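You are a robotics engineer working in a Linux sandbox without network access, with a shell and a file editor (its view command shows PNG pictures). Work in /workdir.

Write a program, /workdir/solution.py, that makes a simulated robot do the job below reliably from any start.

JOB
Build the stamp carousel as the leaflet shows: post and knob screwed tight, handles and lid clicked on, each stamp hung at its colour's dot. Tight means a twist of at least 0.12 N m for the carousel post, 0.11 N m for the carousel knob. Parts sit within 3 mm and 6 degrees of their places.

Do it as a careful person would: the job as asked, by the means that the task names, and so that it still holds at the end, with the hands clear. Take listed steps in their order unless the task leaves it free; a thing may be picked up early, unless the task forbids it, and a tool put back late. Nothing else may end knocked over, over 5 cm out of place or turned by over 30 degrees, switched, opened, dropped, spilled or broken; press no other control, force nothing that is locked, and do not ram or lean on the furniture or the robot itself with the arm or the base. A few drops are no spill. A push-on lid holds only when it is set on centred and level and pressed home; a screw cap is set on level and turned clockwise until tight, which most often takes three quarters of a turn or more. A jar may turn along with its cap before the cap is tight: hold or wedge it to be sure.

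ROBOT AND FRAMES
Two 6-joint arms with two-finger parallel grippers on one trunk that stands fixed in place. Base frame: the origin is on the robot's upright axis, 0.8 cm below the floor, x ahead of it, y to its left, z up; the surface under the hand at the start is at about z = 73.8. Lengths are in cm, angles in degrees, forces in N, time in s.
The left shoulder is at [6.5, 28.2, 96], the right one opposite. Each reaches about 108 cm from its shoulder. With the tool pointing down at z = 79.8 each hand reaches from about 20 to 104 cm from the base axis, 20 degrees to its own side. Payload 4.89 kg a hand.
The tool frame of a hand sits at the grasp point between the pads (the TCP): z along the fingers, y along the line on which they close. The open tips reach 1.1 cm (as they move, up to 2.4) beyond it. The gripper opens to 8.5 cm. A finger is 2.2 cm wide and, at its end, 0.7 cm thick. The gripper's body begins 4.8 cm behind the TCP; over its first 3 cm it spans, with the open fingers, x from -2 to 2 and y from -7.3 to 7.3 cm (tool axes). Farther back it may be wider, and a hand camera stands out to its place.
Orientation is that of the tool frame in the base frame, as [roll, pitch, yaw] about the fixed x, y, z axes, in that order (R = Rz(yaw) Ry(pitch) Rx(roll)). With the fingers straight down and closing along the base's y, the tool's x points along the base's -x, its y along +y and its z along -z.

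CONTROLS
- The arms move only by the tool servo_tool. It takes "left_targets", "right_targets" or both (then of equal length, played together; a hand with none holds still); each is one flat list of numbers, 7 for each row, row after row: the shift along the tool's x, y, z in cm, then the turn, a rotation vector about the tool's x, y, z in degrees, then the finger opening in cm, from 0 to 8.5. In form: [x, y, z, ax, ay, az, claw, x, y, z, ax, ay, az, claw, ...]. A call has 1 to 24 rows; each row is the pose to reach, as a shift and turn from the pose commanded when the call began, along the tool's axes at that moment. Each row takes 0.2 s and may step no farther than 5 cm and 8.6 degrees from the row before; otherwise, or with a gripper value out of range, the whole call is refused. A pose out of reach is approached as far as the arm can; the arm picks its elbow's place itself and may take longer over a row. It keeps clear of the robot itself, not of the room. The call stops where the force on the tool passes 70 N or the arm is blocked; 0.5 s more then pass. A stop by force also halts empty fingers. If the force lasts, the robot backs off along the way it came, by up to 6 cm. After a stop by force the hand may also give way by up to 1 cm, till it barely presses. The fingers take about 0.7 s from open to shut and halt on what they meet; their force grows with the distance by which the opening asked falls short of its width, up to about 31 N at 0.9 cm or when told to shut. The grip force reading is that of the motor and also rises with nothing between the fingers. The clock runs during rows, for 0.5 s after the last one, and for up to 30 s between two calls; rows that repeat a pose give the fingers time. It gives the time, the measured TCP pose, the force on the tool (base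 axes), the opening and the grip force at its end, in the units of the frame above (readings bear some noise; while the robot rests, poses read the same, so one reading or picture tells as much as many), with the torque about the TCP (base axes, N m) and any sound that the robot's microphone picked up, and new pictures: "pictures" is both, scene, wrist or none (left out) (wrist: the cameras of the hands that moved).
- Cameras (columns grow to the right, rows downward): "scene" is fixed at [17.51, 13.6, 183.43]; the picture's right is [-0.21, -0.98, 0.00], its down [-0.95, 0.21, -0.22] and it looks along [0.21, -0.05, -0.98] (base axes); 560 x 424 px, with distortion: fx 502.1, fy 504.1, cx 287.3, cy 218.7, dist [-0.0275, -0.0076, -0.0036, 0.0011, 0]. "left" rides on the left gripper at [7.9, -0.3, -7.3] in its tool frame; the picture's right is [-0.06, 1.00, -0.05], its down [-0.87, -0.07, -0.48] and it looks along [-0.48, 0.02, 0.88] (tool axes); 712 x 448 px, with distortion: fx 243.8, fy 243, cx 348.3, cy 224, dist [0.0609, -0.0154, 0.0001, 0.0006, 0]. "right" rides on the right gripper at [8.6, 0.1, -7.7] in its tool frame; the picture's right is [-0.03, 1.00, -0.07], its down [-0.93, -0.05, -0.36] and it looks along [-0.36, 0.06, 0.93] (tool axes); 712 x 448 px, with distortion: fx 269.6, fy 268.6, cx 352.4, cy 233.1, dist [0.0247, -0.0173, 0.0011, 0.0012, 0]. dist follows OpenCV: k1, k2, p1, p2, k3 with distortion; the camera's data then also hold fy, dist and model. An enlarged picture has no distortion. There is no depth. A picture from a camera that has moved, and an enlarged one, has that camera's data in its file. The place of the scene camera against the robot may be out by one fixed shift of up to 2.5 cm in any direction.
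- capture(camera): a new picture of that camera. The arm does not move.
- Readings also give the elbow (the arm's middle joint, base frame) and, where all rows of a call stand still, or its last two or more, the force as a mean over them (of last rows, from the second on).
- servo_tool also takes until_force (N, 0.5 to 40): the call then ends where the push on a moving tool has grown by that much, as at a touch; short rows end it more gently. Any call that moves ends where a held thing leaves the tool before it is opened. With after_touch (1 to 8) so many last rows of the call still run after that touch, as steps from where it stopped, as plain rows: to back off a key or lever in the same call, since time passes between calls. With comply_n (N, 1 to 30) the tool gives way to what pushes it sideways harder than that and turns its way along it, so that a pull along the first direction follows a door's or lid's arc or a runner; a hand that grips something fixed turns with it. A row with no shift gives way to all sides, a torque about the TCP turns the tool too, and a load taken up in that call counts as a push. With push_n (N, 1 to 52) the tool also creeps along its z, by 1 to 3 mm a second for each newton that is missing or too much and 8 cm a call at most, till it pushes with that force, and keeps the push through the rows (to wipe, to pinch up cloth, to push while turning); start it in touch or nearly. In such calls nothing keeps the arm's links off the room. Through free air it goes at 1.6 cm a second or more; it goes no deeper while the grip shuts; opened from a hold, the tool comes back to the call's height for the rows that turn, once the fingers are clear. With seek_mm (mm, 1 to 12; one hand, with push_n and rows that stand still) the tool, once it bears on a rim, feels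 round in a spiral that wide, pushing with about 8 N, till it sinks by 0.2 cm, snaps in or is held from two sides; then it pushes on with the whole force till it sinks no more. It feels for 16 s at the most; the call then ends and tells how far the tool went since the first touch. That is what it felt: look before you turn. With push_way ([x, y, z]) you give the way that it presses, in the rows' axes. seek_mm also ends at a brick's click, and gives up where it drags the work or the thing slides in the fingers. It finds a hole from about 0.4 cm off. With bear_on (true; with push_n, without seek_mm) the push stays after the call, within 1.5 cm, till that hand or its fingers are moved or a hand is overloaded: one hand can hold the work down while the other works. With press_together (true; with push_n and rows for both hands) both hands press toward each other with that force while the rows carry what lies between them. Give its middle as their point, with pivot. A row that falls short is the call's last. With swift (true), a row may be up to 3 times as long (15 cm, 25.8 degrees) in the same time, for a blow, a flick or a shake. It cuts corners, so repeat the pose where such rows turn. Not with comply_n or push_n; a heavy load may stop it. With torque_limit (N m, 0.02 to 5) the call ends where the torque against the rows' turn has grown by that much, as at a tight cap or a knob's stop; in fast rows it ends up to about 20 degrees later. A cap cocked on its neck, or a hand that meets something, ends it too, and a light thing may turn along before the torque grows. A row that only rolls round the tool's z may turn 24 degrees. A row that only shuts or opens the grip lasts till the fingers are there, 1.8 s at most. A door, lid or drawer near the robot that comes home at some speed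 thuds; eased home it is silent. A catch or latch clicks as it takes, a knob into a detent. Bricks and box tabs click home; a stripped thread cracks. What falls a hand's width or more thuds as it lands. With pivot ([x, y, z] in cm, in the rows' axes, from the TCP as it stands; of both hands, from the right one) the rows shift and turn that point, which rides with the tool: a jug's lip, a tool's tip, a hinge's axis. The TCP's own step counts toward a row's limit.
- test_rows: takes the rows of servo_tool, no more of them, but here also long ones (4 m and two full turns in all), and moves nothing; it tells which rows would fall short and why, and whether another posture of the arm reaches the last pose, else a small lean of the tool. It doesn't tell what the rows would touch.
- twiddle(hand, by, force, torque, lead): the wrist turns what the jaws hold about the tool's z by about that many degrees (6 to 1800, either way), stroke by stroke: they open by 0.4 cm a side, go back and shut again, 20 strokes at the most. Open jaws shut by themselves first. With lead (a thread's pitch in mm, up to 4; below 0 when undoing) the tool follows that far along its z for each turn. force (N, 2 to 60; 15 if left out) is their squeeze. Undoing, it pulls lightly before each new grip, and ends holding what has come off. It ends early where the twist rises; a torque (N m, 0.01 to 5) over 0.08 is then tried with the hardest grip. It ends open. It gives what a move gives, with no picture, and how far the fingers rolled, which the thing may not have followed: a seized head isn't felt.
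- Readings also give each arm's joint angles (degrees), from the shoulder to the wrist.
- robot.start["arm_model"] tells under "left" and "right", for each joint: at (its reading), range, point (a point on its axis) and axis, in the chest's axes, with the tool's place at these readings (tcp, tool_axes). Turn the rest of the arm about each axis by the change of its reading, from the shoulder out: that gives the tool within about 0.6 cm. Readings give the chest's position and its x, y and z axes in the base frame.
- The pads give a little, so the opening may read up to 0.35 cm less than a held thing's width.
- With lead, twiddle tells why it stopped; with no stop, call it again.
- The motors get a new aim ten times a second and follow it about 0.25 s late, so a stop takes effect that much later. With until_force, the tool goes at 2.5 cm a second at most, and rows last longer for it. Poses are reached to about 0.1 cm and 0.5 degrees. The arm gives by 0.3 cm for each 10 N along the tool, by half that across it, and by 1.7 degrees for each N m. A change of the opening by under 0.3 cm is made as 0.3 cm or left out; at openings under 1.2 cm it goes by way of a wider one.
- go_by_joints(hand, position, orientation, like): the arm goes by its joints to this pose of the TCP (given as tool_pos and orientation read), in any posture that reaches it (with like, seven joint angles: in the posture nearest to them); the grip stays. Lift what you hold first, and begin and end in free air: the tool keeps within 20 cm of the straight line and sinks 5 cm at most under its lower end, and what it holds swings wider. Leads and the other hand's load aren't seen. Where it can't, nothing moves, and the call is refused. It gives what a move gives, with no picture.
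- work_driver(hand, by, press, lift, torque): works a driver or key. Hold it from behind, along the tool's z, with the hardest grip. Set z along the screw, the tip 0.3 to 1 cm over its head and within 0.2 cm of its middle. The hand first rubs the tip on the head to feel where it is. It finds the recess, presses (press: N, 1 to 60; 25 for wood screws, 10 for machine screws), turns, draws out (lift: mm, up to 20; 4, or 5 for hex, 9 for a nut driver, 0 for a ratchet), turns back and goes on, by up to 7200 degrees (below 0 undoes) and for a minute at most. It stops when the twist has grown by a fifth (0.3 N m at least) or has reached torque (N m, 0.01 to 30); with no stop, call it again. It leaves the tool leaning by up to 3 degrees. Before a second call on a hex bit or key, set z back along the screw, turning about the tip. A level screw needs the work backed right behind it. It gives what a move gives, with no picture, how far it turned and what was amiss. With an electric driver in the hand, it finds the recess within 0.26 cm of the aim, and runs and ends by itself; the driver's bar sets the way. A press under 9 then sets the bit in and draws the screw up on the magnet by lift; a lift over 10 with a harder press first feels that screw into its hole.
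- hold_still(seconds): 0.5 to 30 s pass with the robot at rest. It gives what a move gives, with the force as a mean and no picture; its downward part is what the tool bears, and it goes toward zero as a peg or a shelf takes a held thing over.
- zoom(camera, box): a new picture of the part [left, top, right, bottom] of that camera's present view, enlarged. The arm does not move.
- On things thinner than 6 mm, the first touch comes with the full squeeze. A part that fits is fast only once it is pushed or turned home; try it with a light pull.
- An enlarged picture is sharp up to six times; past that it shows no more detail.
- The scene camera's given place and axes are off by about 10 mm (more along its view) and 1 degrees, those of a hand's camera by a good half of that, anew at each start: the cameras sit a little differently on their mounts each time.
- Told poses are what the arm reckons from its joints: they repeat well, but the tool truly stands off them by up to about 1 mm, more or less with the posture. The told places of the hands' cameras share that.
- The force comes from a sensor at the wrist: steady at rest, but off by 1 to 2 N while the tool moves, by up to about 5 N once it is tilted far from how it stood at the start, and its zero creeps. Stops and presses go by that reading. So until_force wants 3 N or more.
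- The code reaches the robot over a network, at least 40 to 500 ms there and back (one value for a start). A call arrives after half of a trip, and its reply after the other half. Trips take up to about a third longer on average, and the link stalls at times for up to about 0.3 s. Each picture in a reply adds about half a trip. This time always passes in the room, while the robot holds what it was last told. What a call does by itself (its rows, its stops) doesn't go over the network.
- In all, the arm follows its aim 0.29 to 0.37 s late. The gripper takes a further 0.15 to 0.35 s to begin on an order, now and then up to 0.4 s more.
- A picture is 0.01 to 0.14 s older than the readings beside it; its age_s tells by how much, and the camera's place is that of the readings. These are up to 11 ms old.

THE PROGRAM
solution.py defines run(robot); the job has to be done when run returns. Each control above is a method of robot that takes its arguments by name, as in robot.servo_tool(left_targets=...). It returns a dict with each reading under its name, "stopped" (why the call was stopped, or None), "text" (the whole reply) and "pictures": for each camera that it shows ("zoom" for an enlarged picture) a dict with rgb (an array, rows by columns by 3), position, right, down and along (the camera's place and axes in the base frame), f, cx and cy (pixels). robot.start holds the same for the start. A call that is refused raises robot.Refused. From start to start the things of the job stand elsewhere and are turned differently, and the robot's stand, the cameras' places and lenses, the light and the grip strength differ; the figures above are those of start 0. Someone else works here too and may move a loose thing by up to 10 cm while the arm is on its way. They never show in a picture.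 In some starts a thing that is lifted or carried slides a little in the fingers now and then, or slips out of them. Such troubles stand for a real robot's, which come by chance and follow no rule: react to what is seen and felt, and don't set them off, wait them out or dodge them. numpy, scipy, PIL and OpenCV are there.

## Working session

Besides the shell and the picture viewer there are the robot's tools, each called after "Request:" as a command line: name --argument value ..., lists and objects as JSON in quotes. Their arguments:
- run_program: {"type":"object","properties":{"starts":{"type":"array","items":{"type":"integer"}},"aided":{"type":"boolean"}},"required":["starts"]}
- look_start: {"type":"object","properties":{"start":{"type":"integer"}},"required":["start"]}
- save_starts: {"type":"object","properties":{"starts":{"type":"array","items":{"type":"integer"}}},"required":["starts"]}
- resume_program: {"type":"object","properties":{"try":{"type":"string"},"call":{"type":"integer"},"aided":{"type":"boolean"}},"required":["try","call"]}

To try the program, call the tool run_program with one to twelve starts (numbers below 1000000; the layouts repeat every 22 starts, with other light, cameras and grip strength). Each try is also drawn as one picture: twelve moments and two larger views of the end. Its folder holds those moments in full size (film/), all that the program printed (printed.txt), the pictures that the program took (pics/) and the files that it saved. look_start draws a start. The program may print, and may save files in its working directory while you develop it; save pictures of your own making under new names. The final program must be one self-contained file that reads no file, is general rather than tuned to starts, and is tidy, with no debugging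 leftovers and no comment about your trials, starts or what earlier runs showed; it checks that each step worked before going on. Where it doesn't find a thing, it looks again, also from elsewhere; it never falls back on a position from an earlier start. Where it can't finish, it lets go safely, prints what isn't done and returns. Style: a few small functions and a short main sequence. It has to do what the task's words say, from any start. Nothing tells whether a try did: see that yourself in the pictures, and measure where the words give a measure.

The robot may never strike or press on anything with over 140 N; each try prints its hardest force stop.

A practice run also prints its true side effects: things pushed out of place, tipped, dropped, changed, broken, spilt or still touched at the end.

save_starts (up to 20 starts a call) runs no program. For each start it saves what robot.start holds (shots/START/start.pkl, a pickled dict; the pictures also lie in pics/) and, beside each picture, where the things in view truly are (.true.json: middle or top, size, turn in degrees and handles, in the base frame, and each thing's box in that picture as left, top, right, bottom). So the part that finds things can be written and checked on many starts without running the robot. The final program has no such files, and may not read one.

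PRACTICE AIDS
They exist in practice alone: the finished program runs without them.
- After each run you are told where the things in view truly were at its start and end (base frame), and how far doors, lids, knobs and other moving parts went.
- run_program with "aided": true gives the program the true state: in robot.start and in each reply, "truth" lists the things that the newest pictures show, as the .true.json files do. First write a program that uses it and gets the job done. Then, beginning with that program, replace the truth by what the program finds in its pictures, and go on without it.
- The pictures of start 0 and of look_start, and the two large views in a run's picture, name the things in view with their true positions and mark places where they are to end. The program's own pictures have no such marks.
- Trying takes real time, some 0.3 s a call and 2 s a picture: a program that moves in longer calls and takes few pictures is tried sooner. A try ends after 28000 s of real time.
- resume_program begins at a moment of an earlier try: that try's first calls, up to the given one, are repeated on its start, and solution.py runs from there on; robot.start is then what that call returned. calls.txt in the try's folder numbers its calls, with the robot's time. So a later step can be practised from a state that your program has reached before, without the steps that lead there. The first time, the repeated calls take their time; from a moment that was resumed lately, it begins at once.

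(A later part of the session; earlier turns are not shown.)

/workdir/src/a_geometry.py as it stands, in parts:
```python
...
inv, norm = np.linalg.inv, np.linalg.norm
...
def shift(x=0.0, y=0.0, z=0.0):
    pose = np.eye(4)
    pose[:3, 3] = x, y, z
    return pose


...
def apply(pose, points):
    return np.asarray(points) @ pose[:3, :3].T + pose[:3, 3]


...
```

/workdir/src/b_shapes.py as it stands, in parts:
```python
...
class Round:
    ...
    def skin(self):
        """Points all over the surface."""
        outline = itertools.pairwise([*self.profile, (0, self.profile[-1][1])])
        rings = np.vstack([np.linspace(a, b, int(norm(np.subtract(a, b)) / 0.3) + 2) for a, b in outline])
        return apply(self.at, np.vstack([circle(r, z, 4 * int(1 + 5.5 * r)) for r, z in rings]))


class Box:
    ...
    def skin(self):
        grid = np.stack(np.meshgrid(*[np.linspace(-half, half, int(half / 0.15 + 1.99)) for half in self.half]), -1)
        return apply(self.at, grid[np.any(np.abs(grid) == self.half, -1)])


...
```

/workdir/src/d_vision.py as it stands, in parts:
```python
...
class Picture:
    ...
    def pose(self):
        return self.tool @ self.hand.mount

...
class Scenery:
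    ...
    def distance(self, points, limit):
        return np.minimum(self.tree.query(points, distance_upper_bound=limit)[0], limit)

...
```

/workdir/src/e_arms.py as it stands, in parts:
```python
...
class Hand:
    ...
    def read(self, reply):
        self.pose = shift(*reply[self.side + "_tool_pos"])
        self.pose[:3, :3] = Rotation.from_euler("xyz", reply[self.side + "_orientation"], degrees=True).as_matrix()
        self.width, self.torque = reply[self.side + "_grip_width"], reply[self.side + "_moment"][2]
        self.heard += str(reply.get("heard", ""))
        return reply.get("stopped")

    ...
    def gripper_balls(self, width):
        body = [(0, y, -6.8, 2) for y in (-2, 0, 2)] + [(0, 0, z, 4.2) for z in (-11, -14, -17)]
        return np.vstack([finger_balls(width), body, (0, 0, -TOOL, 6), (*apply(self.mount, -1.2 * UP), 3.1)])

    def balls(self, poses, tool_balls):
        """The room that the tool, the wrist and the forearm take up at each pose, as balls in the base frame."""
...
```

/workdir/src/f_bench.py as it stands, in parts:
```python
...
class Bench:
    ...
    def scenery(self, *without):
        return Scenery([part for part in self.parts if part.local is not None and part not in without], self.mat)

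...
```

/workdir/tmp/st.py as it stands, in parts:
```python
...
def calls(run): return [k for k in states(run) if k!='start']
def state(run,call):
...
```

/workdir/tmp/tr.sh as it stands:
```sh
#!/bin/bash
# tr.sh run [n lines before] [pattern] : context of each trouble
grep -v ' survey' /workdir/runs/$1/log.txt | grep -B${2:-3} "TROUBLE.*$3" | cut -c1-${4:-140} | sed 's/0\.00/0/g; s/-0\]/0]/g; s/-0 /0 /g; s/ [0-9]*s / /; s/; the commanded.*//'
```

View /workdir/tmp/m.png

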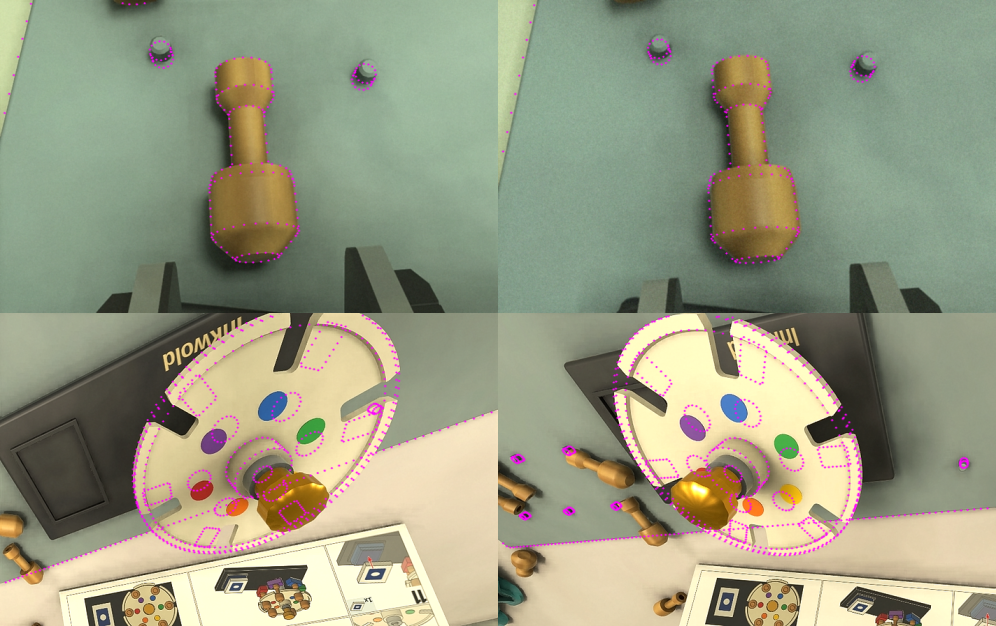

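```bash
cd /workdir && sed -n '300,304p;318,320p;343,345p' runs/020_start1/calls.txt | tr '\n' ';'; cat > tmp/t1.py <<'E'
exec(open('/workdir/tmp/st.py').read())
b=state('020_start1',301); h=b.busy; p=b['handle']; sc=b.scenery(p); print(b.mat.pose[2,3],b.base.pose[2,3],p.skin[:,2].min(),b.base.size,[t for t in b.truth if 'pad' in t[0] or 'green' in t[0]])
for d in np.arange(2.5,4.6,.5):
    B=h.balls([h.pose@shift(z=d)],h.gripper_balls(h.width))[0]
    g=sc.distance(B[:,:3],8)-B[:,3]; print(d,g.min(),B[g.argmin()],(B[:,2]-B[:,3]).min())
for r in ('020_start1','020_start25','020_start4','020_start7','020_start9','020_start12'):
    b=state(r,105); print(r,b.mat.pose[2,3],b.base.size,np.array([p.skin[:,2].min()-b.mat.pose[2,3] for p in b.parts[2:] if p.local is not None]))
E
python3 tmp/t1.py;  tmp/tr.sh 020_start4 1; tmp/tr.sh 020_start7 1 base;  tmp/tr.sh 020_start9 1 base; tmp/tr.sh 020_start9 2 knob;  tmp/tr.sh 020_start12 2 knob; tmp/tr.sh 020_start9 2 orange
```

```text
300 1065.7 s servo_tool;301 1066.0 s zoom;302 1068.0 s servo_tool;303 1069.9 s hold_still;304 1071.4 s servo_tool;318 1114.0 s zoom;319 1115.9 s servo_tool;320 1117.7 s hold_still;343 1193.6 s zoom;344 1195.5 s servo_tool;345 1197.3 s hold_still;72.8538970710988 74.19773864746094 72.8068840543323 1.0258091748666494 [('green stamp block', [66.4, -18.7, 74.1], 0, -97.0), ('small ink pad', [57.8, 25.7, 73.8], 0, 83.0)]
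2.5 0.5254520514405305 [77.    1.87 85.73  4.2 ] 74.70250261060735
3.0 0.48962881892452437 [77.1   1.57 85.34  4.2 ] 74.31065588194444
3.5 0.5069459130216574 [77.19  1.27 84.95  4.2 ] 73.91880915328152
4.0 0.5768254308625496 [77.28  0.98 84.56  4.2 ] 73.5269624246186
4.5 0.6668385666387179 [81.89 -4.74 74.64  0.35] 73.13511569595568
020_start1 72.8538970710988 1.0258091748666494 [ 0.05 -0.02 -0.14 -0.43 -0.25 -0.65 -0.07 -0.07 -0.31 -0.07  0.08  0.02 -0.55 -0.06 -0.6  -0.01  0.03  0.03 -0.07]
020_start25 73.14743865361797 1.0138360073914305 [-0.05 -0.14 -0.13 -0.21 -0.2  -0.18 -0.12 -0.15 -0.14 -0.15  0.06 -0.63 -0.04 -0.6  -0.02  0.02 -0.02 -0.01 -0.1 ]
020_start4 74.08503507050222 1.0079746689132862 [-0.07 -0.   -0.05 -0.76 -0.15 -0.26 -0.13 -0.23 -0.22 -0.1   0.04 -0.03 -0.67 -0.63 -0.11 -0.1  -0.08 -0.05 -0.11]
020_start7 74.45997009301874 0.9986754104900765 [-0.04 -0.13 -0.15 -0.67 -0.69 -0.09 -0.03 -0.04 -0.12 -0.14 -0.   -0.56 -0.08 -0.04 -0.02  0.   -0.03 -0.04 -0.06]
020_start9 72.81026130473401 1.0203305806279501 [ 0.06  0.04 -0.1  -0.15  0.   -0.07 -0.1   0.    0.05 -0.03  0.06 -0.02 -0.01 -0.59 -0.11 -0.07 -0.07 -0.03 -0.01]
020_start12 72.91485003007041 0.9867143123899109 [-0.03 -0.08  0.02 -0.16 -0.13  0.03 -0.66 -0.06 -0.38 -0.11 -0.    0.03 -0.61 -0.11 -0.58 -0.62 -0.07  0.05 -0.07]
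179 confirm base 0.07 [-0.03 0 0] 0
179 TROUBLE the base has moved
185 confirm base 0.11 [0.09 0.05 0] 0.49
185 TROUBLE the base has moved
--
228 confirm base 0.09 [0.13 0.08 0] 0.14
228 TROUBLE the base has moved
--
254 confirm base 0.08 [0.14 -0.02 0] 0.10
254 TROUBLE the base has moved
204 confirm base 0.09 [0.05 -0.03 0] 0.73
204 TROUBLE the base has moved
--
232 confirm base 0.07 [0.04 0.02 0] 0.14
232 TROUBLE the base has moved
332 twist 23 -0.03 -0.19 2.83
338 find knob 0.27 [81.33 4.45 86.21] 12.21 moved [0.17 0.28 12.22] ERR[0.13 0.05 0.31] t0
338 TROUBLE the knob is not in its place
267 find knob 0.45 [78.37 8.13 85.67] 7.63 moved [0.10 0.47 7.37] ERR[-0.03 -0.07 0.07] t0
267 seated? knob 0.15 0.17 7.63
267 TROUBLE the knob does not sit as it should
1169 find orange 0.61 [85.68 1.44 80.70] 0.28 moved [0.04 -0.05 5.83] ERR[-0.03 0.03 0.03] t0
1169 seated? orange 0.06 -0.09 5.42
1169 TROUBLE the orange does not sit as it should
```

```bash
cd /workdir && cat > tmp/t1.py <<'E'
exec(open('/workdir/tmp/st.py').read())
for c in (301,343):
    b=state('020_start1',c); h=b.busy
    for p in b.parts:
        S=apply(inv(h.pose),p.skin); S=S[S[:,2]<3]
        if len(S):
            k=norm(S[:,:2],axis=1).argmin()
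            if norm(S[k,:2])<14: print(p.name,S[k])
E
python3 tmp/t1.py; ls runs/020_start1/film; grep -e TROUBLE -e plan runs/020_start1/log.txt | tail -n 10 | cut -c1-130; python3 - <<'E'
L=[l.split() for l in open('/workdir/runs/020_start1/calls.txt')]
T={int(l[0]):float(l[1]) for l in L if l[0].isdigit()}
for l in open('/workdir/runs/020_start1/log.txt'):
    if 'TROUBLE' in l: c=int(l.split()[0]); print(c,round(T[c]-T[c-1],1),end='; ')
E
```

```text
base [-3.48 -0.47  2.99]
disc [-4.68 -0.2  -7.91]
bearing [ -9.55  -0.45 -10.9 ]
knob [ -6.22  -0.61 -15.28]
post [ -8.07  -0.63 -14.71]
collar [ -8.03  -0.71 -13.35]
base [-3.51 -0.48  2.98]
disc [-4.64 -0.15 -7.93]
bearing [ -9.48  -0.39 -10.95]
knob [ -6.12  -0.51 -15.3 ]
post [ -7.97  -0.54 -14.75]
collar [ -7.94  -0.63 -13.39]
00_0s.png
01_43s.png
02_93s.png
03_137s.png
04_196s.png
05_284s.png
06_488s.png
07_681s.png
08_1036s.png
09_1214s.png
10_1427s.png
11_1585s.png
400 1375s plan handle left 6.90 1 2.27 1.10 [[-16, 66, 76, -24, -32, 130.0], [-36, 59, 80, -45, -1, -1.0]]
407 1404s plan handle left 6.47 1 2.27 1.10 [[-16, 66, 76, -24, -32, 130.0], [-36, 59, 80, -45, -1, -1.0]]
415 1431s TROUBLE the left hand met something
424 1457s plan handle right 8.79 3 2.27 1.10 [[27, 75, 76, 8, -38, 77.0], [10, 38, 80, -45, -2, -2.0]]
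428 1469s plan handle right 8.61 1 2.27 1.10 [[27, 75, 76, 8, -38, 77.0], [10, 38, 80, -45, -2, -2.0]]
435 1492s TROUBLE the right hand met something
441 1504s plan handle left 10.22 3 2.27 1.10 [[-16, 66, 76, -24, -32, 130.0], [-36, 59, 80, -45, -2, -2.0]]
445 1517s plan handle left 10.20 3 2.27 1.10 [[-16, 66, 76, -24, -31, 130.0], [-36, 59, 80, -45, -2, -2.0]]
452 1544s plan handle left 9.92 1 2.27 1.10 [[-16, 66, 76, -24, -32, 130.0], [-36, 59, 80, -45, -2, -2.0]]
460 1570s TROUBLE the left hand met something
302 2.0; 319 1.9; 344 1.9; 371 1.9; 390 1.9; 415 2.2; 435 2.1; 460 2.0; 
```

```bash
cd /workdir && wc -l src/*.py && cat build.sh && cat src/a_geometry.py src/b_shapes.py src/c_kit.py
```

```text
   89 src/a_geometry.py
   63 src/b_shapes.py
  164 src/c_kit.py
  345 src/d_vision.py
  188 src/e_arms.py
  215 src/f_bench.py
  498 src/g_work.py
 1562 total
#!/bin/bash
# build.sh [final]: src/*.py -> solution.py (with log.txt debugging unless final)
cd /workdir
if [ "$1" = final ]; then cat src/*.py | grep -v '#DEBUG' > solution.py; else cat src/*.py tmp/debug_tail.py > solution.py; fi
python3 -c "exec(open('solution.py').read())" && wc -l solution.py
"""Builds the stamp carousel: post, bearing, disc, collar, knob, six stamps, ink pad and lid.

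The parts are found by fitting their shapes to the pictures of the hand cameras. Every move is planned
against what has been seen, and every step is checked and, if need be, tried again.
"""
import itertools
from collections import namedtuple
from contextlib import suppress
from functools import cache, cached_property, partial

import cv2
import numpy as np
from scipy.optimize import least_squares
from scipy.spatial import cKDTree
from scipy.spatial.transform import Rotation

inv, norm = np.linalg.inv, np.linalg.norm
UP = np.array([0.0, 0.0, 1.0])


class Trouble(Exception):
    """A step did not work out."""


class NoWay(Trouble):
    """A hand cannot get to a pose."""


class Lost(Trouble):
    """A part was looked for everywhere in vain."""


# ---------------------------------------------------------------- poses (4 x 4; cm and degrees)

def shift(x=0.0, y=0.0, z=0.0):
    pose = np.eye(4)
    pose[:3, 3] = x, y, z
    return pose


def turn(x=0.0, y=0.0, z=0.0):
    """The turn by a rotation vector."""
    pose = np.eye(4)
    pose[:3, :3] = cv2.Rodrigues(np.radians([x, y, z]).astype(float))[0]
    return pose


def about(point, rotation):
    return shift(*point) @ rotation @ shift(*-point)


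def turn_of(pose):
    return Rotation.from_matrix(pose[..., :3, :3]).as_rotvec(degrees=True)


def tilt_of(pose):
    return np.degrees(np.arccos(np.clip(pose[..., 2, 2], -1, 1)))


def apply(pose, points):
    return np.asarray(points) @ pose[:3, :3].T + pose[:3, 3]


def unit(vectors):
    return vectors / np.maximum(norm(vectors, axis=-1, keepdims=True), 1e-9)


def swing(start, end):
    """The shortest turn that takes one direction to another."""
    axis = np.cross(start, end)
    return turn(*unit(axis) * np.degrees(np.arctan2(norm(axis), np.dot(start, end))))


def heading(vector):
    return np.degrees(np.arctan2(vector[..., 1], vector[..., 0]))


def lattice(pose, half_x, half_y, step):
    """A grid of points in the xy plane of a pose."""
    x, y = (np.arange(-round(half / step), round(half / step) + 1) * step for half in (half_x, half_y))
    return apply(pose, np.stack(np.meshgrid(x, y, [0.0], indexing="ij"), -1)[:, :, 0])


def circle(radius, height, count=8):
    angle = np.linspace(0, 2 * np.pi, count, endpoint=False)
    return np.column_stack([radius * np.cos(angle), radius * np.sin(angle), np.full(count, height)])


LEVEL, DOWN = np.eye(4), turn(y=180)


# ---------------------------------------------------------------- shapes

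class Round:
    """A turned body about an upright axis: (radius, height) pairs from the bottom up."""

    def __init__(self, *profile, at=LEVEL):
        self.profile, self.at = profile, at

    def holds(self, points):
        x, y, z = np.moveaxis(apply(inv(self.at), points), -1, 0)
        radii, heights = zip(*self.profile)
        return np.hypot(x, y) < np.interp(z, heights, radii, 0, 0) - 0.01

    def edges(self, eye):
        """Points on the rims and on the flanks as seen from the eye, each with its edge's direction."""
        eye = apply(inv(self.at), eye)
        rims = [circle(radius, height, int(10 + 14 * radius)) for radius, height in self.profile]
        lines = [np.hstack([rim, unit(np.cross(UP, rim))]) for rim in rims]
        for (r0, z0), (r1, z1) in itertools.pairwise(self.profile):
            cos = (r0 + (r1 - r0) * (eye[2] - z0) / max(z1 - z0, 1e-6)) / max(norm(eye[:2]), 1e-6)
            if abs(cos) < 1:
                for angle in np.arctan2(eye[1], eye[0]) + np.arccos(cos) * np.array([-1, 1]):
                    way = np.array([np.cos(angle), np.sin(angle), 0])
                    lines.append(segment(r0 * way + z0 * UP, r1 * way + z1 * UP))
        return placed(self.at, np.vstack(lines))

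    def skin(self):
        """Points all over the surface."""
        outline = itertools.pairwise([*self.profile, (0, self.profile[-1][1])])
        rings = np.vstack([np.linspace(a, b, int(norm(np.subtract(a, b)) / 0.3) + 2) for a, b in outline])
        return apply(self.at, np.vstack([circle(r, z, 4 * int(1 + 5.5 * r)) for r, z in rings]))


class Box:
    """A box of a given length and width between two heights."""

    def __init__(self, length, width, bottom, top, at=LEVEL):
        self.half = np.array([length, width, top - bottom]) / 2
        self.at = at @ shift(z=(bottom + top) / 2)
        corners = np.unique(np.array(list(itertools.product((-1, 1), repeat=3))) * self.half + 0.0, axis=0)
        self.lines = [segment(a, b) for a, b in itertools.combinations(corners, 2) if np.sum(a != b) == 1]

    def holds(self, points):
        return np.all(np.abs(apply(inv(self.at), points)) < self.half - 0.01, -1)

    def edges(self, eye):
        return placed(self.at, np.vstack(self.lines))

    def skin(self):
        grid = np.stack(np.meshgrid(*[np.linspace(-half, half, int(half / 0.15 + 1.99)) for half in self.half]), -1)
        return apply(self.at, grid[np.any(np.abs(grid) == self.half, -1)])


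def segment(start, end):
    count = int(1 + 4.1 * norm(end - start) ** 0.8)
    points = start + np.outer((np.arange(count) + 0.5) / count, end - start)
    return np.hstack([points, np.tile(unit(end - start), (count, 1))])


def placed(pose, edges):
    return np.hstack([apply(pose, edges[:, :3]), edges[:, 3:] @ pose[:3, :3].T])


# ---------------------------------------------------------------- the kit

Grip = namedtuple("Grip", "height width axes sill", defaults=[-np.inf])
Grip.__doc__ = "The pads meet this high on the part's axis, close along y of any of the axes and stay above the sill."

ALL_ROUND = [turn(z=angle) for angle in range(0, 360, 15)]
ACROSS, ALONG, ENDWISE = [LEVEL, turn(z=180)], [turn(z=90), turn(z=-90)], [turn(x=90), turn(x=-90)]

# Logarithms of red / green, blue / green and green, less those of the mat.
COLOURS = dict(red=(1.07, -0.11, -0.65), orange=(0.66, -0.85, -0.15), yellow=(0.25, -1.3, 0.33),
               green=(-0.68, -0.56, 0.07), blue=(-0.42, 0.55, -0.25), purple=(0.45, 0.63, -0.5),
               brass=(0.33, -1.17, -0.17), wood=(0.35, -0.44, -0.14), cream=(0.09, -0.06, 0.52),
               grey=(0.05, 0.01, 0.04), steel=(0.03, 0.0, -0.3), black=(0.07, 0.0, -0.73),
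               navy=(-0.04, 0.45, -0.9), denim=(-0.2, 0.51, -0.5))
DOTS = {colour: turn(z=60 * k) for k, colour in enumerate(("red", "orange", "yellow", "green", "blue", "purple"))}


class Kind:
    """A sort of part at its nominal size: its shape and colours, how it can lie and how it can be held.

    paint and marks give points that show each colour; marks are on the top only.
    period is the turn about its axis after which it looks the same, 0 for a round part.
    convincing is the agreement with the pictures from which it counts as found.
    """

    def __init__(self, solids, paint=(), marks=(), period=0, lying=(), grips=(), convincing=0.22):
        self.solids, self.period, self.rests, self.grips = solids, period, [LEVEL, *lying], grips
        self.paint, self.marks, self.convincing = dict(paint), dict(marks), convincing
        self.skin = np.vstack([solid.skin() for solid in solids])
        self.centre = (self.skin.min(0) + self.skin.max(0)) / 2
        self.radius = norm(self.skin - self.centre, axis=1).max()
        self.tree, self.sketches = cKDTree(self.skin), {}

    def edges(self, eye):
        """The edges that the part itself does not hide from the eye."""
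        edges = np.vstack([solid.edges(eye) for solid in self.solids])
        rays = edges[:, None, :3] + unit(eye - edges[:, None, :3]) * np.geomspace(0.06, 8, 28)[:, None]
        return edges[~np.any([solid.holds(rays).any(1) for solid in self.solids], 0)]

    def sketch(self, eye):
        """Some of the edges as seen from about that direction."""
        way = tuple(np.round(7 * unit(eye - self.centre)))
        if way not in self.sketches:
            edges = self.edges(self.centre + 40 * unit(np.array(way)))
            self.sketches[way] = edges[::1 + len(edges) // 90]
        return self.sketches[way]

    def colours(self, pose):
        return self.paint | self.marks if pose[2, 2] > 0.7 else self.paint


def ring_kind(radius, height, colour):
    return Kind([Round((radius, 0), (radius, height)), Round((0.495, height)), Round((0.495, 0))],
                {colour: circle(radius / 2 + 0.25, 0.7)}, lying=[turn(y=90)],
                grips=[Grip(0.55, 2 * radius, ALL_ROUND), Grip(height / 2, height, ENDWISE)], convincing=0.36)


def block_kind(colour):
    return Kind([Box(3.86, 2.0, 0.25, 1.68), Box(3.6, 1.75, 0, 0), Round((0.32, 1.68), (0.32, 2.16), (0.23, 2.34))],
                {colour: lattice(shift(z=1.25), 1.2, 0.4, 0.6)}, period=180,
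                lying=[turn(x=90), turn(y=90), turn(x=140)], grips=[Grip(1.1, 2.0, ACROSS), Grip(1.1, 3.86, ALONG)])


def stamp_kind(block):
    """A block with its handle on."""
    return Kind([*block.solids[:2], Round(*HANDLE.solids[0].profile, at=ON_BLOCK)],
                block.paint | {"wood": apply(ON_BLOCK, HANDLE.paint["wood"])}, period=180,
                lying=[turn(x=88), turn(y=104)],
                grips=[Grip(5.85, 2.21, ALL_ROUND, 5.0), Grip(1.0, 3.86, ALONG), Grip(1.0, 2.0, ACROSS)])


STUD, FRAME, LOGO, ON_BLOCK = shift(0, 4.74), shift(0, -7.35) @ turn(z=90), shift(-4.73, 4.77), shift(z=1.68)
ON_BEARING, IN_SLOT = STUD @ shift(z=7.27) @ turn(z=-90), shift(5.36, 0, -4.38) @ turn(z=90)
TABLE, BASE_HEIGHT, MAT_HEIGHT = 73.8, 1.35, 0.55

MAT = Kind([Box(31.7, 80.2, 0, 0), *[Round((0.3, 0), (0.3, 0.55), at=shift(*peg)) for peg in
                                     [(11.2, 17.4), *itertools.product((5.7, 11.65), (-18.6, -25.1, -31.6))]]],
           {"grey": circle(12, 0)})
SHEET = Kind([Box(0, *rectangle) for rectangle in
              ((40.3, 0, 28.7), (38.5, 0.7, 25.9), (38.5, 9.1, 17.5), (23.1, 9.1, 25.9), (7.7, 9.1, 25.9))])
STAND = Kind([Box(0, 40.7, -0.5, 29.5), *[Box(13, 0, 0, 29, at=shift(6.5, y)) for y in (-20.2, 20.2)]])
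BASE = Kind([Box(11.9, 23.1, -1.2, -0.08), Round((0.41, 0), (0.41, 1.2), (0.31, 1.33), at=STUD),
             Box(5.02, 7.35, 0.36, 0.36, at=FRAME), Box(5.62, 7.95, 0, 0.36, at=FRAME)],
            {"black": lattice(LEVEL, 3, 9, 3)}, period=360)
POST = Kind([Round((1.02, 0), (1.02, 6.35), (0.46, 6.35), (0.46, 10), (0.29, 10), (0.29, 11.1))],
            {"steel": np.outer(range(1, 10), UP)}, lying=[turn(y=90)],
            grips=[Grip(5.7, 2.04, ALL_ROUND), Grip(4.0, 2.04, ACROSS)])
BEARING, COLLAR = ring_kind(1.486, 0.92, "brass"), ring_kind(1.118, 0.89, "grey")
DISC = Kind([Round((7, 0), (7, 0.45)), Round((7, 0.62)), Round((6.43, 0.62)), Round((1.49, 0.47), (1.49, 1.83)),
             Round((0.487, 1.83)), *[Round((0.68, 0.47), at=way @ shift(3.07)) for way in DOTS.values()],
             *[Box(1.68, 1.16, 0.47, 0.47, at=way @ shift(5.66)) for way in DOTS.values()]],
            {"cream": circle(4.3, 0.4, 12)},
            {colour: apply(way @ shift(3.07), circle(0.3, 0.47, 3)) for colour, way in DOTS.items()},
            period=360, grips=[Grip(1.4, 2.98, ALL_ROUND, 0.5)])
KNOB = Kind([Round((0.9, 0), (0.9, 1.2), (1.365, 1.43), (1.365, 2.46))], {"brass": circle(0.9, 1.9)},
            lying=[turn(y=82), DOWN], grips=[Grip(1.95, 2.75, ALL_ROUND)], convincing=0.33)
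HANDLE = Kind([Round((0.79, 0), (0.79, 0.84), (0.48, 1.31), (0.48, 3.17), (1.04, 3.17), (1.106, 3.42),
                     (1.106, 4.72), (0.555, 5.31))],
              {"wood": np.vstack([circle(0.4, 0.4, 4), np.outer([1.3, 2, 2.7, 4.9], UP), circle(0.75, 4)])},
              lying=[turn(y=84.5)],
              grips=[Grip(4.07, 2.21, ALL_ROUND), Grip(2.65, 5.31, ENDWISE), Grip(0.45, 1.58, ACROSS)])
PAD = Kind([Box(4.8, 7.15, 0, 1.1), Box(4.42, 6.8, 1.1, 1.8), Box(3.72, 6.15, 1.8, 1.8)],
           {"navy": lattice(shift(z=1.2), 1.5, 3, 1.5)}, period=180, lying=[turn(y=90), DOWN],
           grips=[Grip(0.85, 7.15, ACROSS, 0.42), Grip(0.6, 7.15, ACROSS), Grip(0.6, 4.8, ALONG)])
LID = Kind([Box(4.98, 7.33, 0, 0.95), Box(3.09, 4.57, 0.95, 0.95), Round((0.81, 0.95))],
           {"cream": np.sign(circle(1, 1).round(3)) * [2, 3, 0.8]}, {"denim": circle(1, 0.95) * [1.2, 1.7, 1]},
           period=180, lying=[turn(y=75), DOWN], grips=[Grip(0.55, 7.33, ACROSS), Grip(0.55, 4.98, ALONG)],
           convincing=0.4)
BLOCKS = {colour: block_kind(colour) for colour in DOTS}
STAMPS = {colour: stamp_kind(block) for colour, block in BLOCKS.items()}
KIT = [("disc", DISC), ("lid", LID), ("pad", PAD), *BLOCKS.items(), ("bearing", BEARING), ("knob", KNOB),
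       *[("handle", HANDLE)] * 6, ("post", POST), ("collar", COLLAR)]


class Part:
    """A thing on the bench and where it is believed to be; fixed on a host, it goes along with it."""

    def __init__(self, name, kind, size=1.0, pose=None):
        self.name, self.kind, self.size, self.host, self.local = name, kind, size, None, pose

    @property
    def pose(self):
        return self.host.pose @ self.local if self.host else self.local

    @pose.setter
    def pose(self, pose):
        self.local = inv(self.host.pose) @ pose if self.host else pose

    @property
    def frame(self):
        """Takes nominal points of its kind to the base frame."""
        return self.pose @ np.diag([self.size] * 3 + [1])

    @property
    def centre(self):
        return apply(self.frame, self.kind.centre)

    @property
    def skin(self):
        return apply(self.frame, self.kind.skin)

    def at(self, pose):
        """A copy in another place."""
        return Part(self.name, self.kind, self.size, pose)

    def place(self, nominal):
        """Where a nominal pose on this part is."""
        return self.pose @ shift(*nominal[:3, 3] * (self.size - 1)) @ nominal

    def fix_on(self, host):
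        self.host, self.pose = host, self.pose
        return self

    def alike(self, pose):
        """The poses in which the part looks the same as in this one."""
        return [pose @ turn(z=angle) for angle in range(0, 360, self.kind.period or 15)]

    def off(self, pose):
        """How far the part is from a pose: sideways, upward and in degrees."""
        gap = self.centre - self.at(pose).centre
        angles = norm(turn_of(inv(self.pose) @ self.alike(pose)), axis=1)
        return norm(gap[:2]), gap[2], angles.min() if self.kind.period else tilt_of(inv(self.pose) @ pose)
```

```bash
cd /workdir && cat src/d_vision.py
```

```text
# ---------------------------------------------------------------- seeing

# How far a fit may shift (cm), turn (degrees) and resize a part.
FREE, UPRIGHT, FLAT = (1, 1, 1, 10, 10, 10, 0), (1, 1, 1, 0, 0, 10, 0), (1, 1, 0, 0, 0, 10, 0)
SLIDING = (1, 0.05, 1, 0.2, 10, 0.2, 0)


def camera_pose(shot):
    pose = shift(*shot["position"])
    pose[:3, :3] = Rotation.from_matrix(np.column_stack([shot[k] for k in ("right", "down", "along")])).as_matrix()
    return pose


def blur(image, sigma):
    return cv2.GaussianBlur(image, (0, 0), sigma)


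def pixels(image, places, border=cv2.BORDER_CONSTANT):
    return cv2.remap(image, places.astype(np.float32), None, cv2.INTER_LINEAR, borderMode=border)


class Picture:
    """An enlarged picture of a hand camera, of something at a given distance."""

    def __init__(self, shot, hand, distance):
        self.rgb, self.f, self.middle = shot["rgb"], shot["f"], np.array([shot["cx"], shot["cy"]])
        self.hand, self.tool, self.width = hand, camera_pose(shot) @ inv(hand.told_mount), hand.width
        self.density = self.f / distance
        self.log = blur(np.log(self.rgb + np.float32(25)), 1)
        self.hues = np.log(blur(self.rgb + np.float32(6), 1)) @ np.float32([[1, 0, 0], [-1, -1, 1], [0, 1, 0]])
        self.grain = self.edge_field(max(1.0, 0.06 * self.density))
        self.likenesses = {}

    def edge_field(self, sigma):
        """The direction of the edges as a doubled angle, of length 1 where they are clear."""
        down, right = np.gradient(blur(self.log, sigma) * np.float32(sigma), axis=(0, 1))
        field = np.dstack([(down ** 2 - right ** 2).sum(-1), -2 * (down * right).sum(-1)])
        strength = norm(field, axis=-1)
        nearby = cv2.dilate(strength, np.ones((2 * int(2 * sigma) + 1,) * 2))
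        return field / (0.75 * strength + 0.25 * nearby + 0.02 ** 2)[..., None]

    @property
    def pose(self):
        return self.tool @ self.hand.mount

    @property
    def eye(self):
        return self.pose[:3, 3]

    def project(self, points):
        pose = self.pose
        local = (points - pose[:3, 3]) @ pose[:3, :3]
        return self.middle + self.f * local[..., :2] / np.maximum(local[..., 2:], 0.1)

    def rays(self, places):
        return unit(np.insert((places - self.middle) / self.f, 2, 1, -1) @ self.pose[:3, :3].T)

    def sample(self, image, points):
        return pixels(image, self.project(points), cv2.BORDER_REPLICATE)

    def likeness(self, colour):
        """How much each pixel looks like a colour, from 0 to 1."""
        if colour not in self.likenesses:
            hue = np.tanh(np.float32(COLOURS[colour]))
            spread = np.float32([0.08 + 0.12 * abs(hue[0]), 0.11 + 0.13 * abs(hue[0]) + 0.15 * abs(hue[1]), 0.38])
            misfit = (((np.tanh(self.hues - self.hand.mat_hue) - hue) / spread) ** 2).sum(-1)
            self.likenesses[colour] = 1 / (1 + (misfit / 4) ** 2)
        return self.likenesses[colour]

    def shows(self, points, scenery=None):
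        """Which points are in the picture and behind neither the fingers nor the scenery."""
        places = self.project(points)
        seen = np.all((places > 3) & (places < np.subtract(self.rgb.shape[1::-1], 4)), -1)
        if scenery:
            balls = finger_balls(self.width)
            centres, sights = apply(self.tool, balls[:, :3]) - self.eye, points - self.eye
            along = np.minimum(unit(sights) @ centres.T, norm(sights, axis=1)[:, None])
            misses = (centres ** 2).sum(1) + along ** 2 - 2 * along * (unit(sights) @ centres.T)
            seen &= np.all(misses > (balls[:, 3] + 0.1) ** 2, 1) & ~scenery.hides(points, self.eye)
        return seen

    def support(self, edges, shifts=np.zeros((1, 3))):
        """How well each of the edges, shifted each way, runs along an edge of the picture."""
        places, middle = self.project(edges[:, :3]), edges[:, :3].mean(0)
        right, down = unit(self.project(edges[:, :3] + 0.01 * edges[:, 3:]) - places).T
        field = pixels(self.grain, places + (self.project(middle + shifts) - self.project(middle))[:, None])
        return field[..., 0] * (right ** 2 - down ** 2) + field[..., 1] * 2 * right * down

    def tint(self, part, shifts=np.zeros((1, 3)), scenery=None):
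        """How well the colours agree with those of a part that is shifted each way."""
        frame, tints = part.frame, []
        for colour, points in part.kind.colours(frame).items():
            points = apply(frame, points.reshape(-1, 3))
            if len(points := points[self.shows(points, scenery)] if scenery else points):
                tints.append(pixels(self.likeness(colour), self.project(points + shifts[:, None])).mean(1) + 0.02)
        return np.prod(tints, 0) ** (1 / len(tints)) if tints else [0.5]

    def edges_of(self, part, scenery):
        edges = placed(part.frame, part.kind.edges(apply(inv(part.frame), self.eye)))
        return edges[self.shows(edges[:, :3], scenery)]

    def offsets(self, edges, reach):
        """For each edge point: the point, the way across the edge, how far off it is seen and how clearly."""
        points = edges[:, :3]
        across = unit(np.cross(edges[:, 3:], points - self.eye))
        pixel = norm(points.mean(0) - self.eye) / self.f
        span = max(2, reach / pixel)
        steps = np.arange(-int(span) - 2, int(span) + 3)
        lines = points[:, None] + across[:, None] * pixel * steps[:, None]
        profile = np.mean([self.sample(self.log, lines + k * pixel * edges[:, None, 3:]) for k in (-2, 0, 2)], 0)
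        slope = norm(profile[:, 2:] - profile[:, :-2], axis=-1)
        a, b, c = slope[:, :-2], slope[:, 1:-1], slope[:, 2:]
        merit = ((b > a) & (b >= c)) * b / (b + 0.15) * np.exp(-(steps[2:-2] / span) ** 2)
        best = np.arange(len(points)), merit.argmax(1)
        a, b, c = a[best], b[best], c[best]
        offset = steps[2:-2][best[1]] + np.clip((a - c) / (2 * (a - 2 * b + c) - 1e-9), -0.5, 0.5)
        return np.column_stack([points, across, offset * pixel, (merit[best] > 0) * b ** 2 / (b ** 2 + 0.06 ** 2)])


def agreement(part, pictures, scenery):
    """How well the pictures bear out a part's place, from 0 to 1."""
    scores, weights = [0.0], [5.0]
    for picture in pictures:
        edges = picture.edges_of(part, scenery)
        if len(edges):
            scores.append(picture.support(edges).mean() * picture.tint(part, scenery=scenery)[0])
            weights.append(len(edges))
    return np.average(scores, weights=weights)


def fit(part, pictures, scenery, give=FREE, reach=0.35, axes=LEVEL):
    """Moves a part until its edges lie on those in the pictures, and tells how well they agree."""
    moved, stiffness = np.zeros(7), np.diag(0.03 / (np.array(give) + 1e-6)) ** 2
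    for limit in np.geomspace(reach, 0.05, 9):
        seen = [picture.offsets(edges, limit) for picture in pictures if len(edges := picture.edges_of(part, scenery))]
        if not seen:
            return 0.0
        points, across, offset, clearness = np.split(np.vstack(seen), [3, 6, 7], 1)
        centre, basis = part.centre, axes[:3, :3]
        effect = np.column_stack([across @ basis, np.radians(np.cross(points - centre, across)) @ basis,
                                  ((points - centre) * across).sum(1)])
        step = np.zeros(7)
        for _ in range(5):
            weighted = effect * clearness / (1 + ((offset - effect @ step[:, None]) * 4 / limit) ** 2)
            step = np.linalg.solve(weighted.T @ effect + stiffness, weighted.T @ offset[:, 0] - stiffness @ moved)
        moved += step
        part.size *= 1 + step[6]
        part.pose = shift(*centre + basis @ step[:3]) @ turn(*basis @ step[3:6]) @ shift(*-part.centre) @ part.pose
    return agreement(part, pictures, scenery)


def resting(part, spot, attitude):
    """The pose of a part that lies in an attitude with its middle over a spot."""
    turned = part.at(attitude)
    return shift(*spot - [*turned.centre[:2], turned.skin[:, 2].min()]) @ attitude


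def likely_spots(part, pictures, scenery, count):
    """The spots on the bench that have the colours of a part, lying as it does, and some edges about them."""
    places = scenery.spots[:, None] + part.centre[2] * UP
    colours = part.kind.colours(part.pose)
    spreads = [max(0.4, 0.7 * norm(apply(part.frame, points)[..., :2], axis=-1).mean()) for points in colours.values()]
    total, views = np.zeros((2, len(places), 1))
    for picture in pictures:
        def around(image, spread):
            return pixels(blur(cv2.pyrDown(image), spread * picture.density / 2), picture.project(places) / 2)
        tints = [around(picture.likeness(colour) ** 2, spread) + 1e-9 for colour, spread in zip(colours, spreads)]
        tint = np.exp(0.4 * np.average(np.log(tints), 0, [points.size for points in colours.values()]))
        total += picture.shows(places) * tint * np.sqrt(around(norm(picture.grain, axis=-1), max(spreads)))
        views += picture.shows(places)
    merit, chosen = np.ravel(total / (views + 0.3) * (views > 1)), []
    least = 0.4 * merit.max()
    while len(chosen) < count and merit.max() > least:
        chosen.append(scenery.spots[merit.argmax()])
        merit[np.abs(scenery.spots - chosen[-1]).max(1) < 1.2] = 0
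    return chosen


def best_near(part, spot, poses, pictures):
    """The best match, and its pose, among some poses that are moved to about a spot."""
    shifts = lattice(LEVEL, 1, 1, 0.2).reshape(-1, 3)
    scores = np.zeros((len(poses), len(shifts)))
    pictures = [picture for picture in pictures if picture.shows(spot)]
    for (k, pose), picture in itertools.product(enumerate(poses), pictures):
        guess = part.at(shift(*spot) @ pose)
        edges = placed(guess.frame, part.kind.sketch(apply(inv(guess.frame), picture.eye)))
        scores[k] += (picture.support(edges, shifts).mean(1) + 0.1) * picture.tint(guess, shifts)
    k, j = np.unravel_index(scores.argmax(), scores.shape)
    return scores[k, j] / (len(pictures) + 0.2), part.at(shift(*spot + shifts[j]) @ poses[k])


def refit(part, pictures, scenery, enough=1.0):
    """How convincing the best fit is that is found from a part's pose, leant in several ways, and that fit."""
    pictures, fits = [picture for picture in pictures if picture.shows(part.centre)], []
    for lean in (0 * UP, *circle(12, 0, 4)):
        guess = part.at(about(part.centre, turn(*lean)) @ part.pose)
        fit(guess, pictures, scenery, (1, 1, 0.1 if any(lean) else 0.01, 0.5, 0.5, 10, 0))
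        fits.append((fit(guess, pictures, scenery, reach=0.2) * scenery.plausibility(guess), guess))
        guess.score = fits[-1][0]  #DEBUG
        if fits[-1][0] > enough or fits[0][0] < 0.08:
            break
    return max(fits, key=first)


def search(part, pictures, scenery, count=1):
    """Up to so many of such parts as the pictures show, the most convincing first."""
    kind, fits = part.kind, []
    for rest in kind.rests:
        yaws = np.arange(0, max(1, 360 if abs(rest[2, 2]) < 0.99 else kind.period), min(15, 50 / kind.radius))
        poses = [turn(z=yaw) @ resting(part, 0 * UP, rest) for yaw in yaws]
        spots = likely_spots(part.at(poses[0]), pictures, scenery, 8 * count + 300 // len(poses))
        guesses = ranked(best_near(part, spot, poses, pictures) for spot in spots)
        fits += [refit(guess, pictures, scenery, 0.33) for guess in list(apart(guesses, scenery))[:count + 2]]
    search.last, search.all = list(apart(ranked(fits, 0.05), scenery)), fits  #DEBUG
    return list(apart(ranked(fits, kind.convincing), scenery))[:count]


def first(pair):
    return pair[0]


def ranked(scored, least=0.0):
    return [thing for score, thing in sorted(scored, key=first, reverse=True) if score > least]


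def apart(guesses, scenery):
    """Those guesses that take up the room neither of an earlier one nor of a known thing."""
    taken = list(scenery.parts)
    for guess in guesses:
        if not any(overlap(guess, other) for other in taken):
            taken.append(guess)
            yield guess


def overlap(part, other):
    """Whether a good share of a part would be inside another."""
    if norm(part.centre - other.centre) > part.kind.radius + other.kind.radius:
        return False
    core = apply(inv(other.frame), part.centre + 0.9 * (part.skin - part.centre))
    return np.any([solid.holds(core) for solid in other.kind.solids], 0).mean() > 0.15


def find_base(picture, middle):
    """Roughly where the base lies: the dark rectangle of its size."""
    grid = lattice(shift(*middle), 45, 55, 0.2)
    grey = cv2.medianBlur(picture.sample(picture.rgb, grid).max(-1), 5)
    found = []
    for level in np.geomspace(15, 120, 25):
        dark = cv2.morphologyEx(np.uint8(grey < level), cv2.MORPH_CLOSE, np.ones((3, 3)))
        for outline in cv2.findContours(dark, cv2.RETR_LIST, cv2.CHAIN_APPROX_SIMPLE)[0]:
            (column, row), (a, b), angle = cv2.minAreaRect(outline)
            if abs(max(a, b) * 0.2 - 24) < 3 and abs(min(a, b) * 0.2 - 13) < 2.2:
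                found.append((cv2.contourArea(outline) / a / b, int(row), int(column), 90 * (b > a) - angle))
    if not found or max(found)[0] < 0.75:
        raise Trouble("the base is not to be seen")
    _, row, column, yaw = max(found)
    return shift(*grid[row, column]) @ turn(z=(yaw + 90) % 180 - 90)


def triangulate(one, other):
    """The points of the features that two pictures have in common."""
    (spots_a, looks_a), (spots_b, looks_b) = (cv2.SIFT_create(contrastThreshold=0.02).detectAndCompute(p.rgb, None)
                                              for p in (one, other))
    pairs = cv2.BFMatcher(crossCheck=True).match(looks_a, looks_b)
    a = one.rays(np.array([spots_a[pair.queryIdx].pt for pair in pairs]))
    b = other.rays(np.array([spots_b[pair.trainIdx].pt for pair in pairs]))
    normal, gap = np.cross(a, b), other.eye - one.eye
    depth = (np.cross(gap, b) * normal).sum(1) / (normal ** 2).sum(1)
    return (one.eye + a * depth[:, None])[np.abs(unit(normal) @ gap) < 0.3]


def find_leaflet(pictures, base):
    """The leaflet on its stand: first the plane of its print, then its outline in that plane."""
    points = apply(inv(base.pose), triangulate(*pictures))
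    points = points[np.all((points > [8, -45, 0]) & (points < [60, 45, 35]), 1)]
    if len(points) < 25:
        raise Trouble("the leaflet is not to be seen")
    triples = np.random.default_rng(0).choice(points, (300, 3))
    points = max((points[np.abs((points - a) @ unit(np.cross(b - a, c - a))) < 0.3]
                  for a, b, c in triples if norm(np.cross(b - a, c - a)) > 1), key=len)
    normal = np.linalg.svd(points - points.mean(0), full_matrices=False)[2][2]
    normal *= np.sign(normal[0])
    board = shift(*points.mean(0)) @ turn(z=heading(normal)) @ turn(y=-np.degrees(np.arcsin(normal[2])))
    foot = (0.4 - BASE_HEIGHT - MAT_HEIGHT - board[2, 3]) / board[2, 2]
    right, left = np.quantile(apply(inv(board), points)[:, 1], [0.02, 0.98])
    guesses = [Part("sheet", SHEET, size, base.pose @ board @ shift(0, aside, foot))
               for aside in np.linspace(left - 20, right + 20, 11) for size in (0.94, 0.98, 1.02, 1.06)]
    sheet = max(guesses, key=lambda guess: fit(guess, pictures, None, (1, 1, 1, 0.5, 0.5, 1, 0.02), 0.7))
    debug("leaflet", fit(sheet, pictures, None), sheet.size, (inv(base.pose @ board @ shift(z=foot)) @ sheet.pose)[:3, 3])  #DEBUG
    return Part("leaflet", STAND, sheet.size, sheet.pose)


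class Scenery:
    """The mat, the table and some of the things on them, as they stand now."""

    def __init__(self, parts, mat):
        self.parts, self.mat = parts, mat
        pegs = apply(mat.frame, MAT.skin[MAT.skin[:, 2] > 0.1])
        self.tree = cKDTree(np.vstack([pegs, *[part.skin for part in parts]]), balanced_tree=False)

    def inside_mat(self, points):
        return (MAT.solids[0].half - np.abs(apply(inv(self.mat.frame), points)))[..., :2].min(-1)

    def floor(self, points):
        return self.mat.pose[2, 3] - MAT_HEIGHT * (self.inside_mat(points) < -0.5)

    def distance(self, points, limit):
        return np.minimum(self.tree.query(points, distance_upper_bound=limit)[0], limit)

    def clearance(self, balls):
        """How far each set of balls stays from the things, from the robot's chest and, counted threefold, from the floor."""
        centres, radii = balls[..., :3], balls[..., 3]
        gaps = np.minimum(3 * (centres[..., 2] - radii - self.floor(centres)),
                          np.maximum(centres[..., 0] - radii - 16.5, centres[..., 2] - 103))
        for some, limit in ((radii <= 1, 2.5), (radii > 1, 7.5)):
            gaps[some] = np.minimum(gaps[some], self.distance(centres[some], limit) - radii[some])
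        return gaps.min(-1)

    def hides(self, points, eye):
        rays = points[:, None] + unit(eye - points)[:, None] * np.arange(0.6, 16, 0.35)[:, None]
        return np.any(self.distance(rays, 0.3) < 0.22, 1)

    def plausibility(self, part):
        """1 for a part that stands on something; less if it is overturned, sunk into the floor or afloat."""
        skin = part.skin
        sunk = np.quantile(self.mat.pose[2, 3] - MAT_HEIGHT * (self.inside_mat(skin) < 0.3) - skin[:, 2], 0.995)
        afloat = min((skin[:, 2] - self.floor(skin)).min(), self.distance(skin, 1).min())
        return np.interp(tilt_of(part.pose), [30, 90, 130], [1, 0.9, 0.75]) / (1 + (max(sunk, afloat, 0) / 0.5) ** 4)

    @cached_property
    def spots(self):
        """Free places where something may lie: on the table, the mat, the base and the disc."""
        spots = lattice(self.mat.pose @ shift(6), 36, 62, 0.65).reshape(-1, 3)
        spots[:, 2] = self.floor(spots)
        for part in self.parts:
            local = apply(inv(part.frame), spots)
            if part.kind is STAND:
                spots = spots[(local[:, 0] < 0) | (np.abs(local[:, 1]) > 20)]
            elif part.kind in (BASE, DISC):
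                inside, top = (-0.5, 0) if part.kind is BASE else (0.2, 0.47)
                over = local[part.kind.solids[0].holds(local * [1, 1, 0] + inside * UP)]
                spots = np.vstack([spots, apply(part.frame, over * [1, 1, 0] + top * UP)])
        return spots[self.distance(spots + 0.9 * UP, 1) > 0.5]
```

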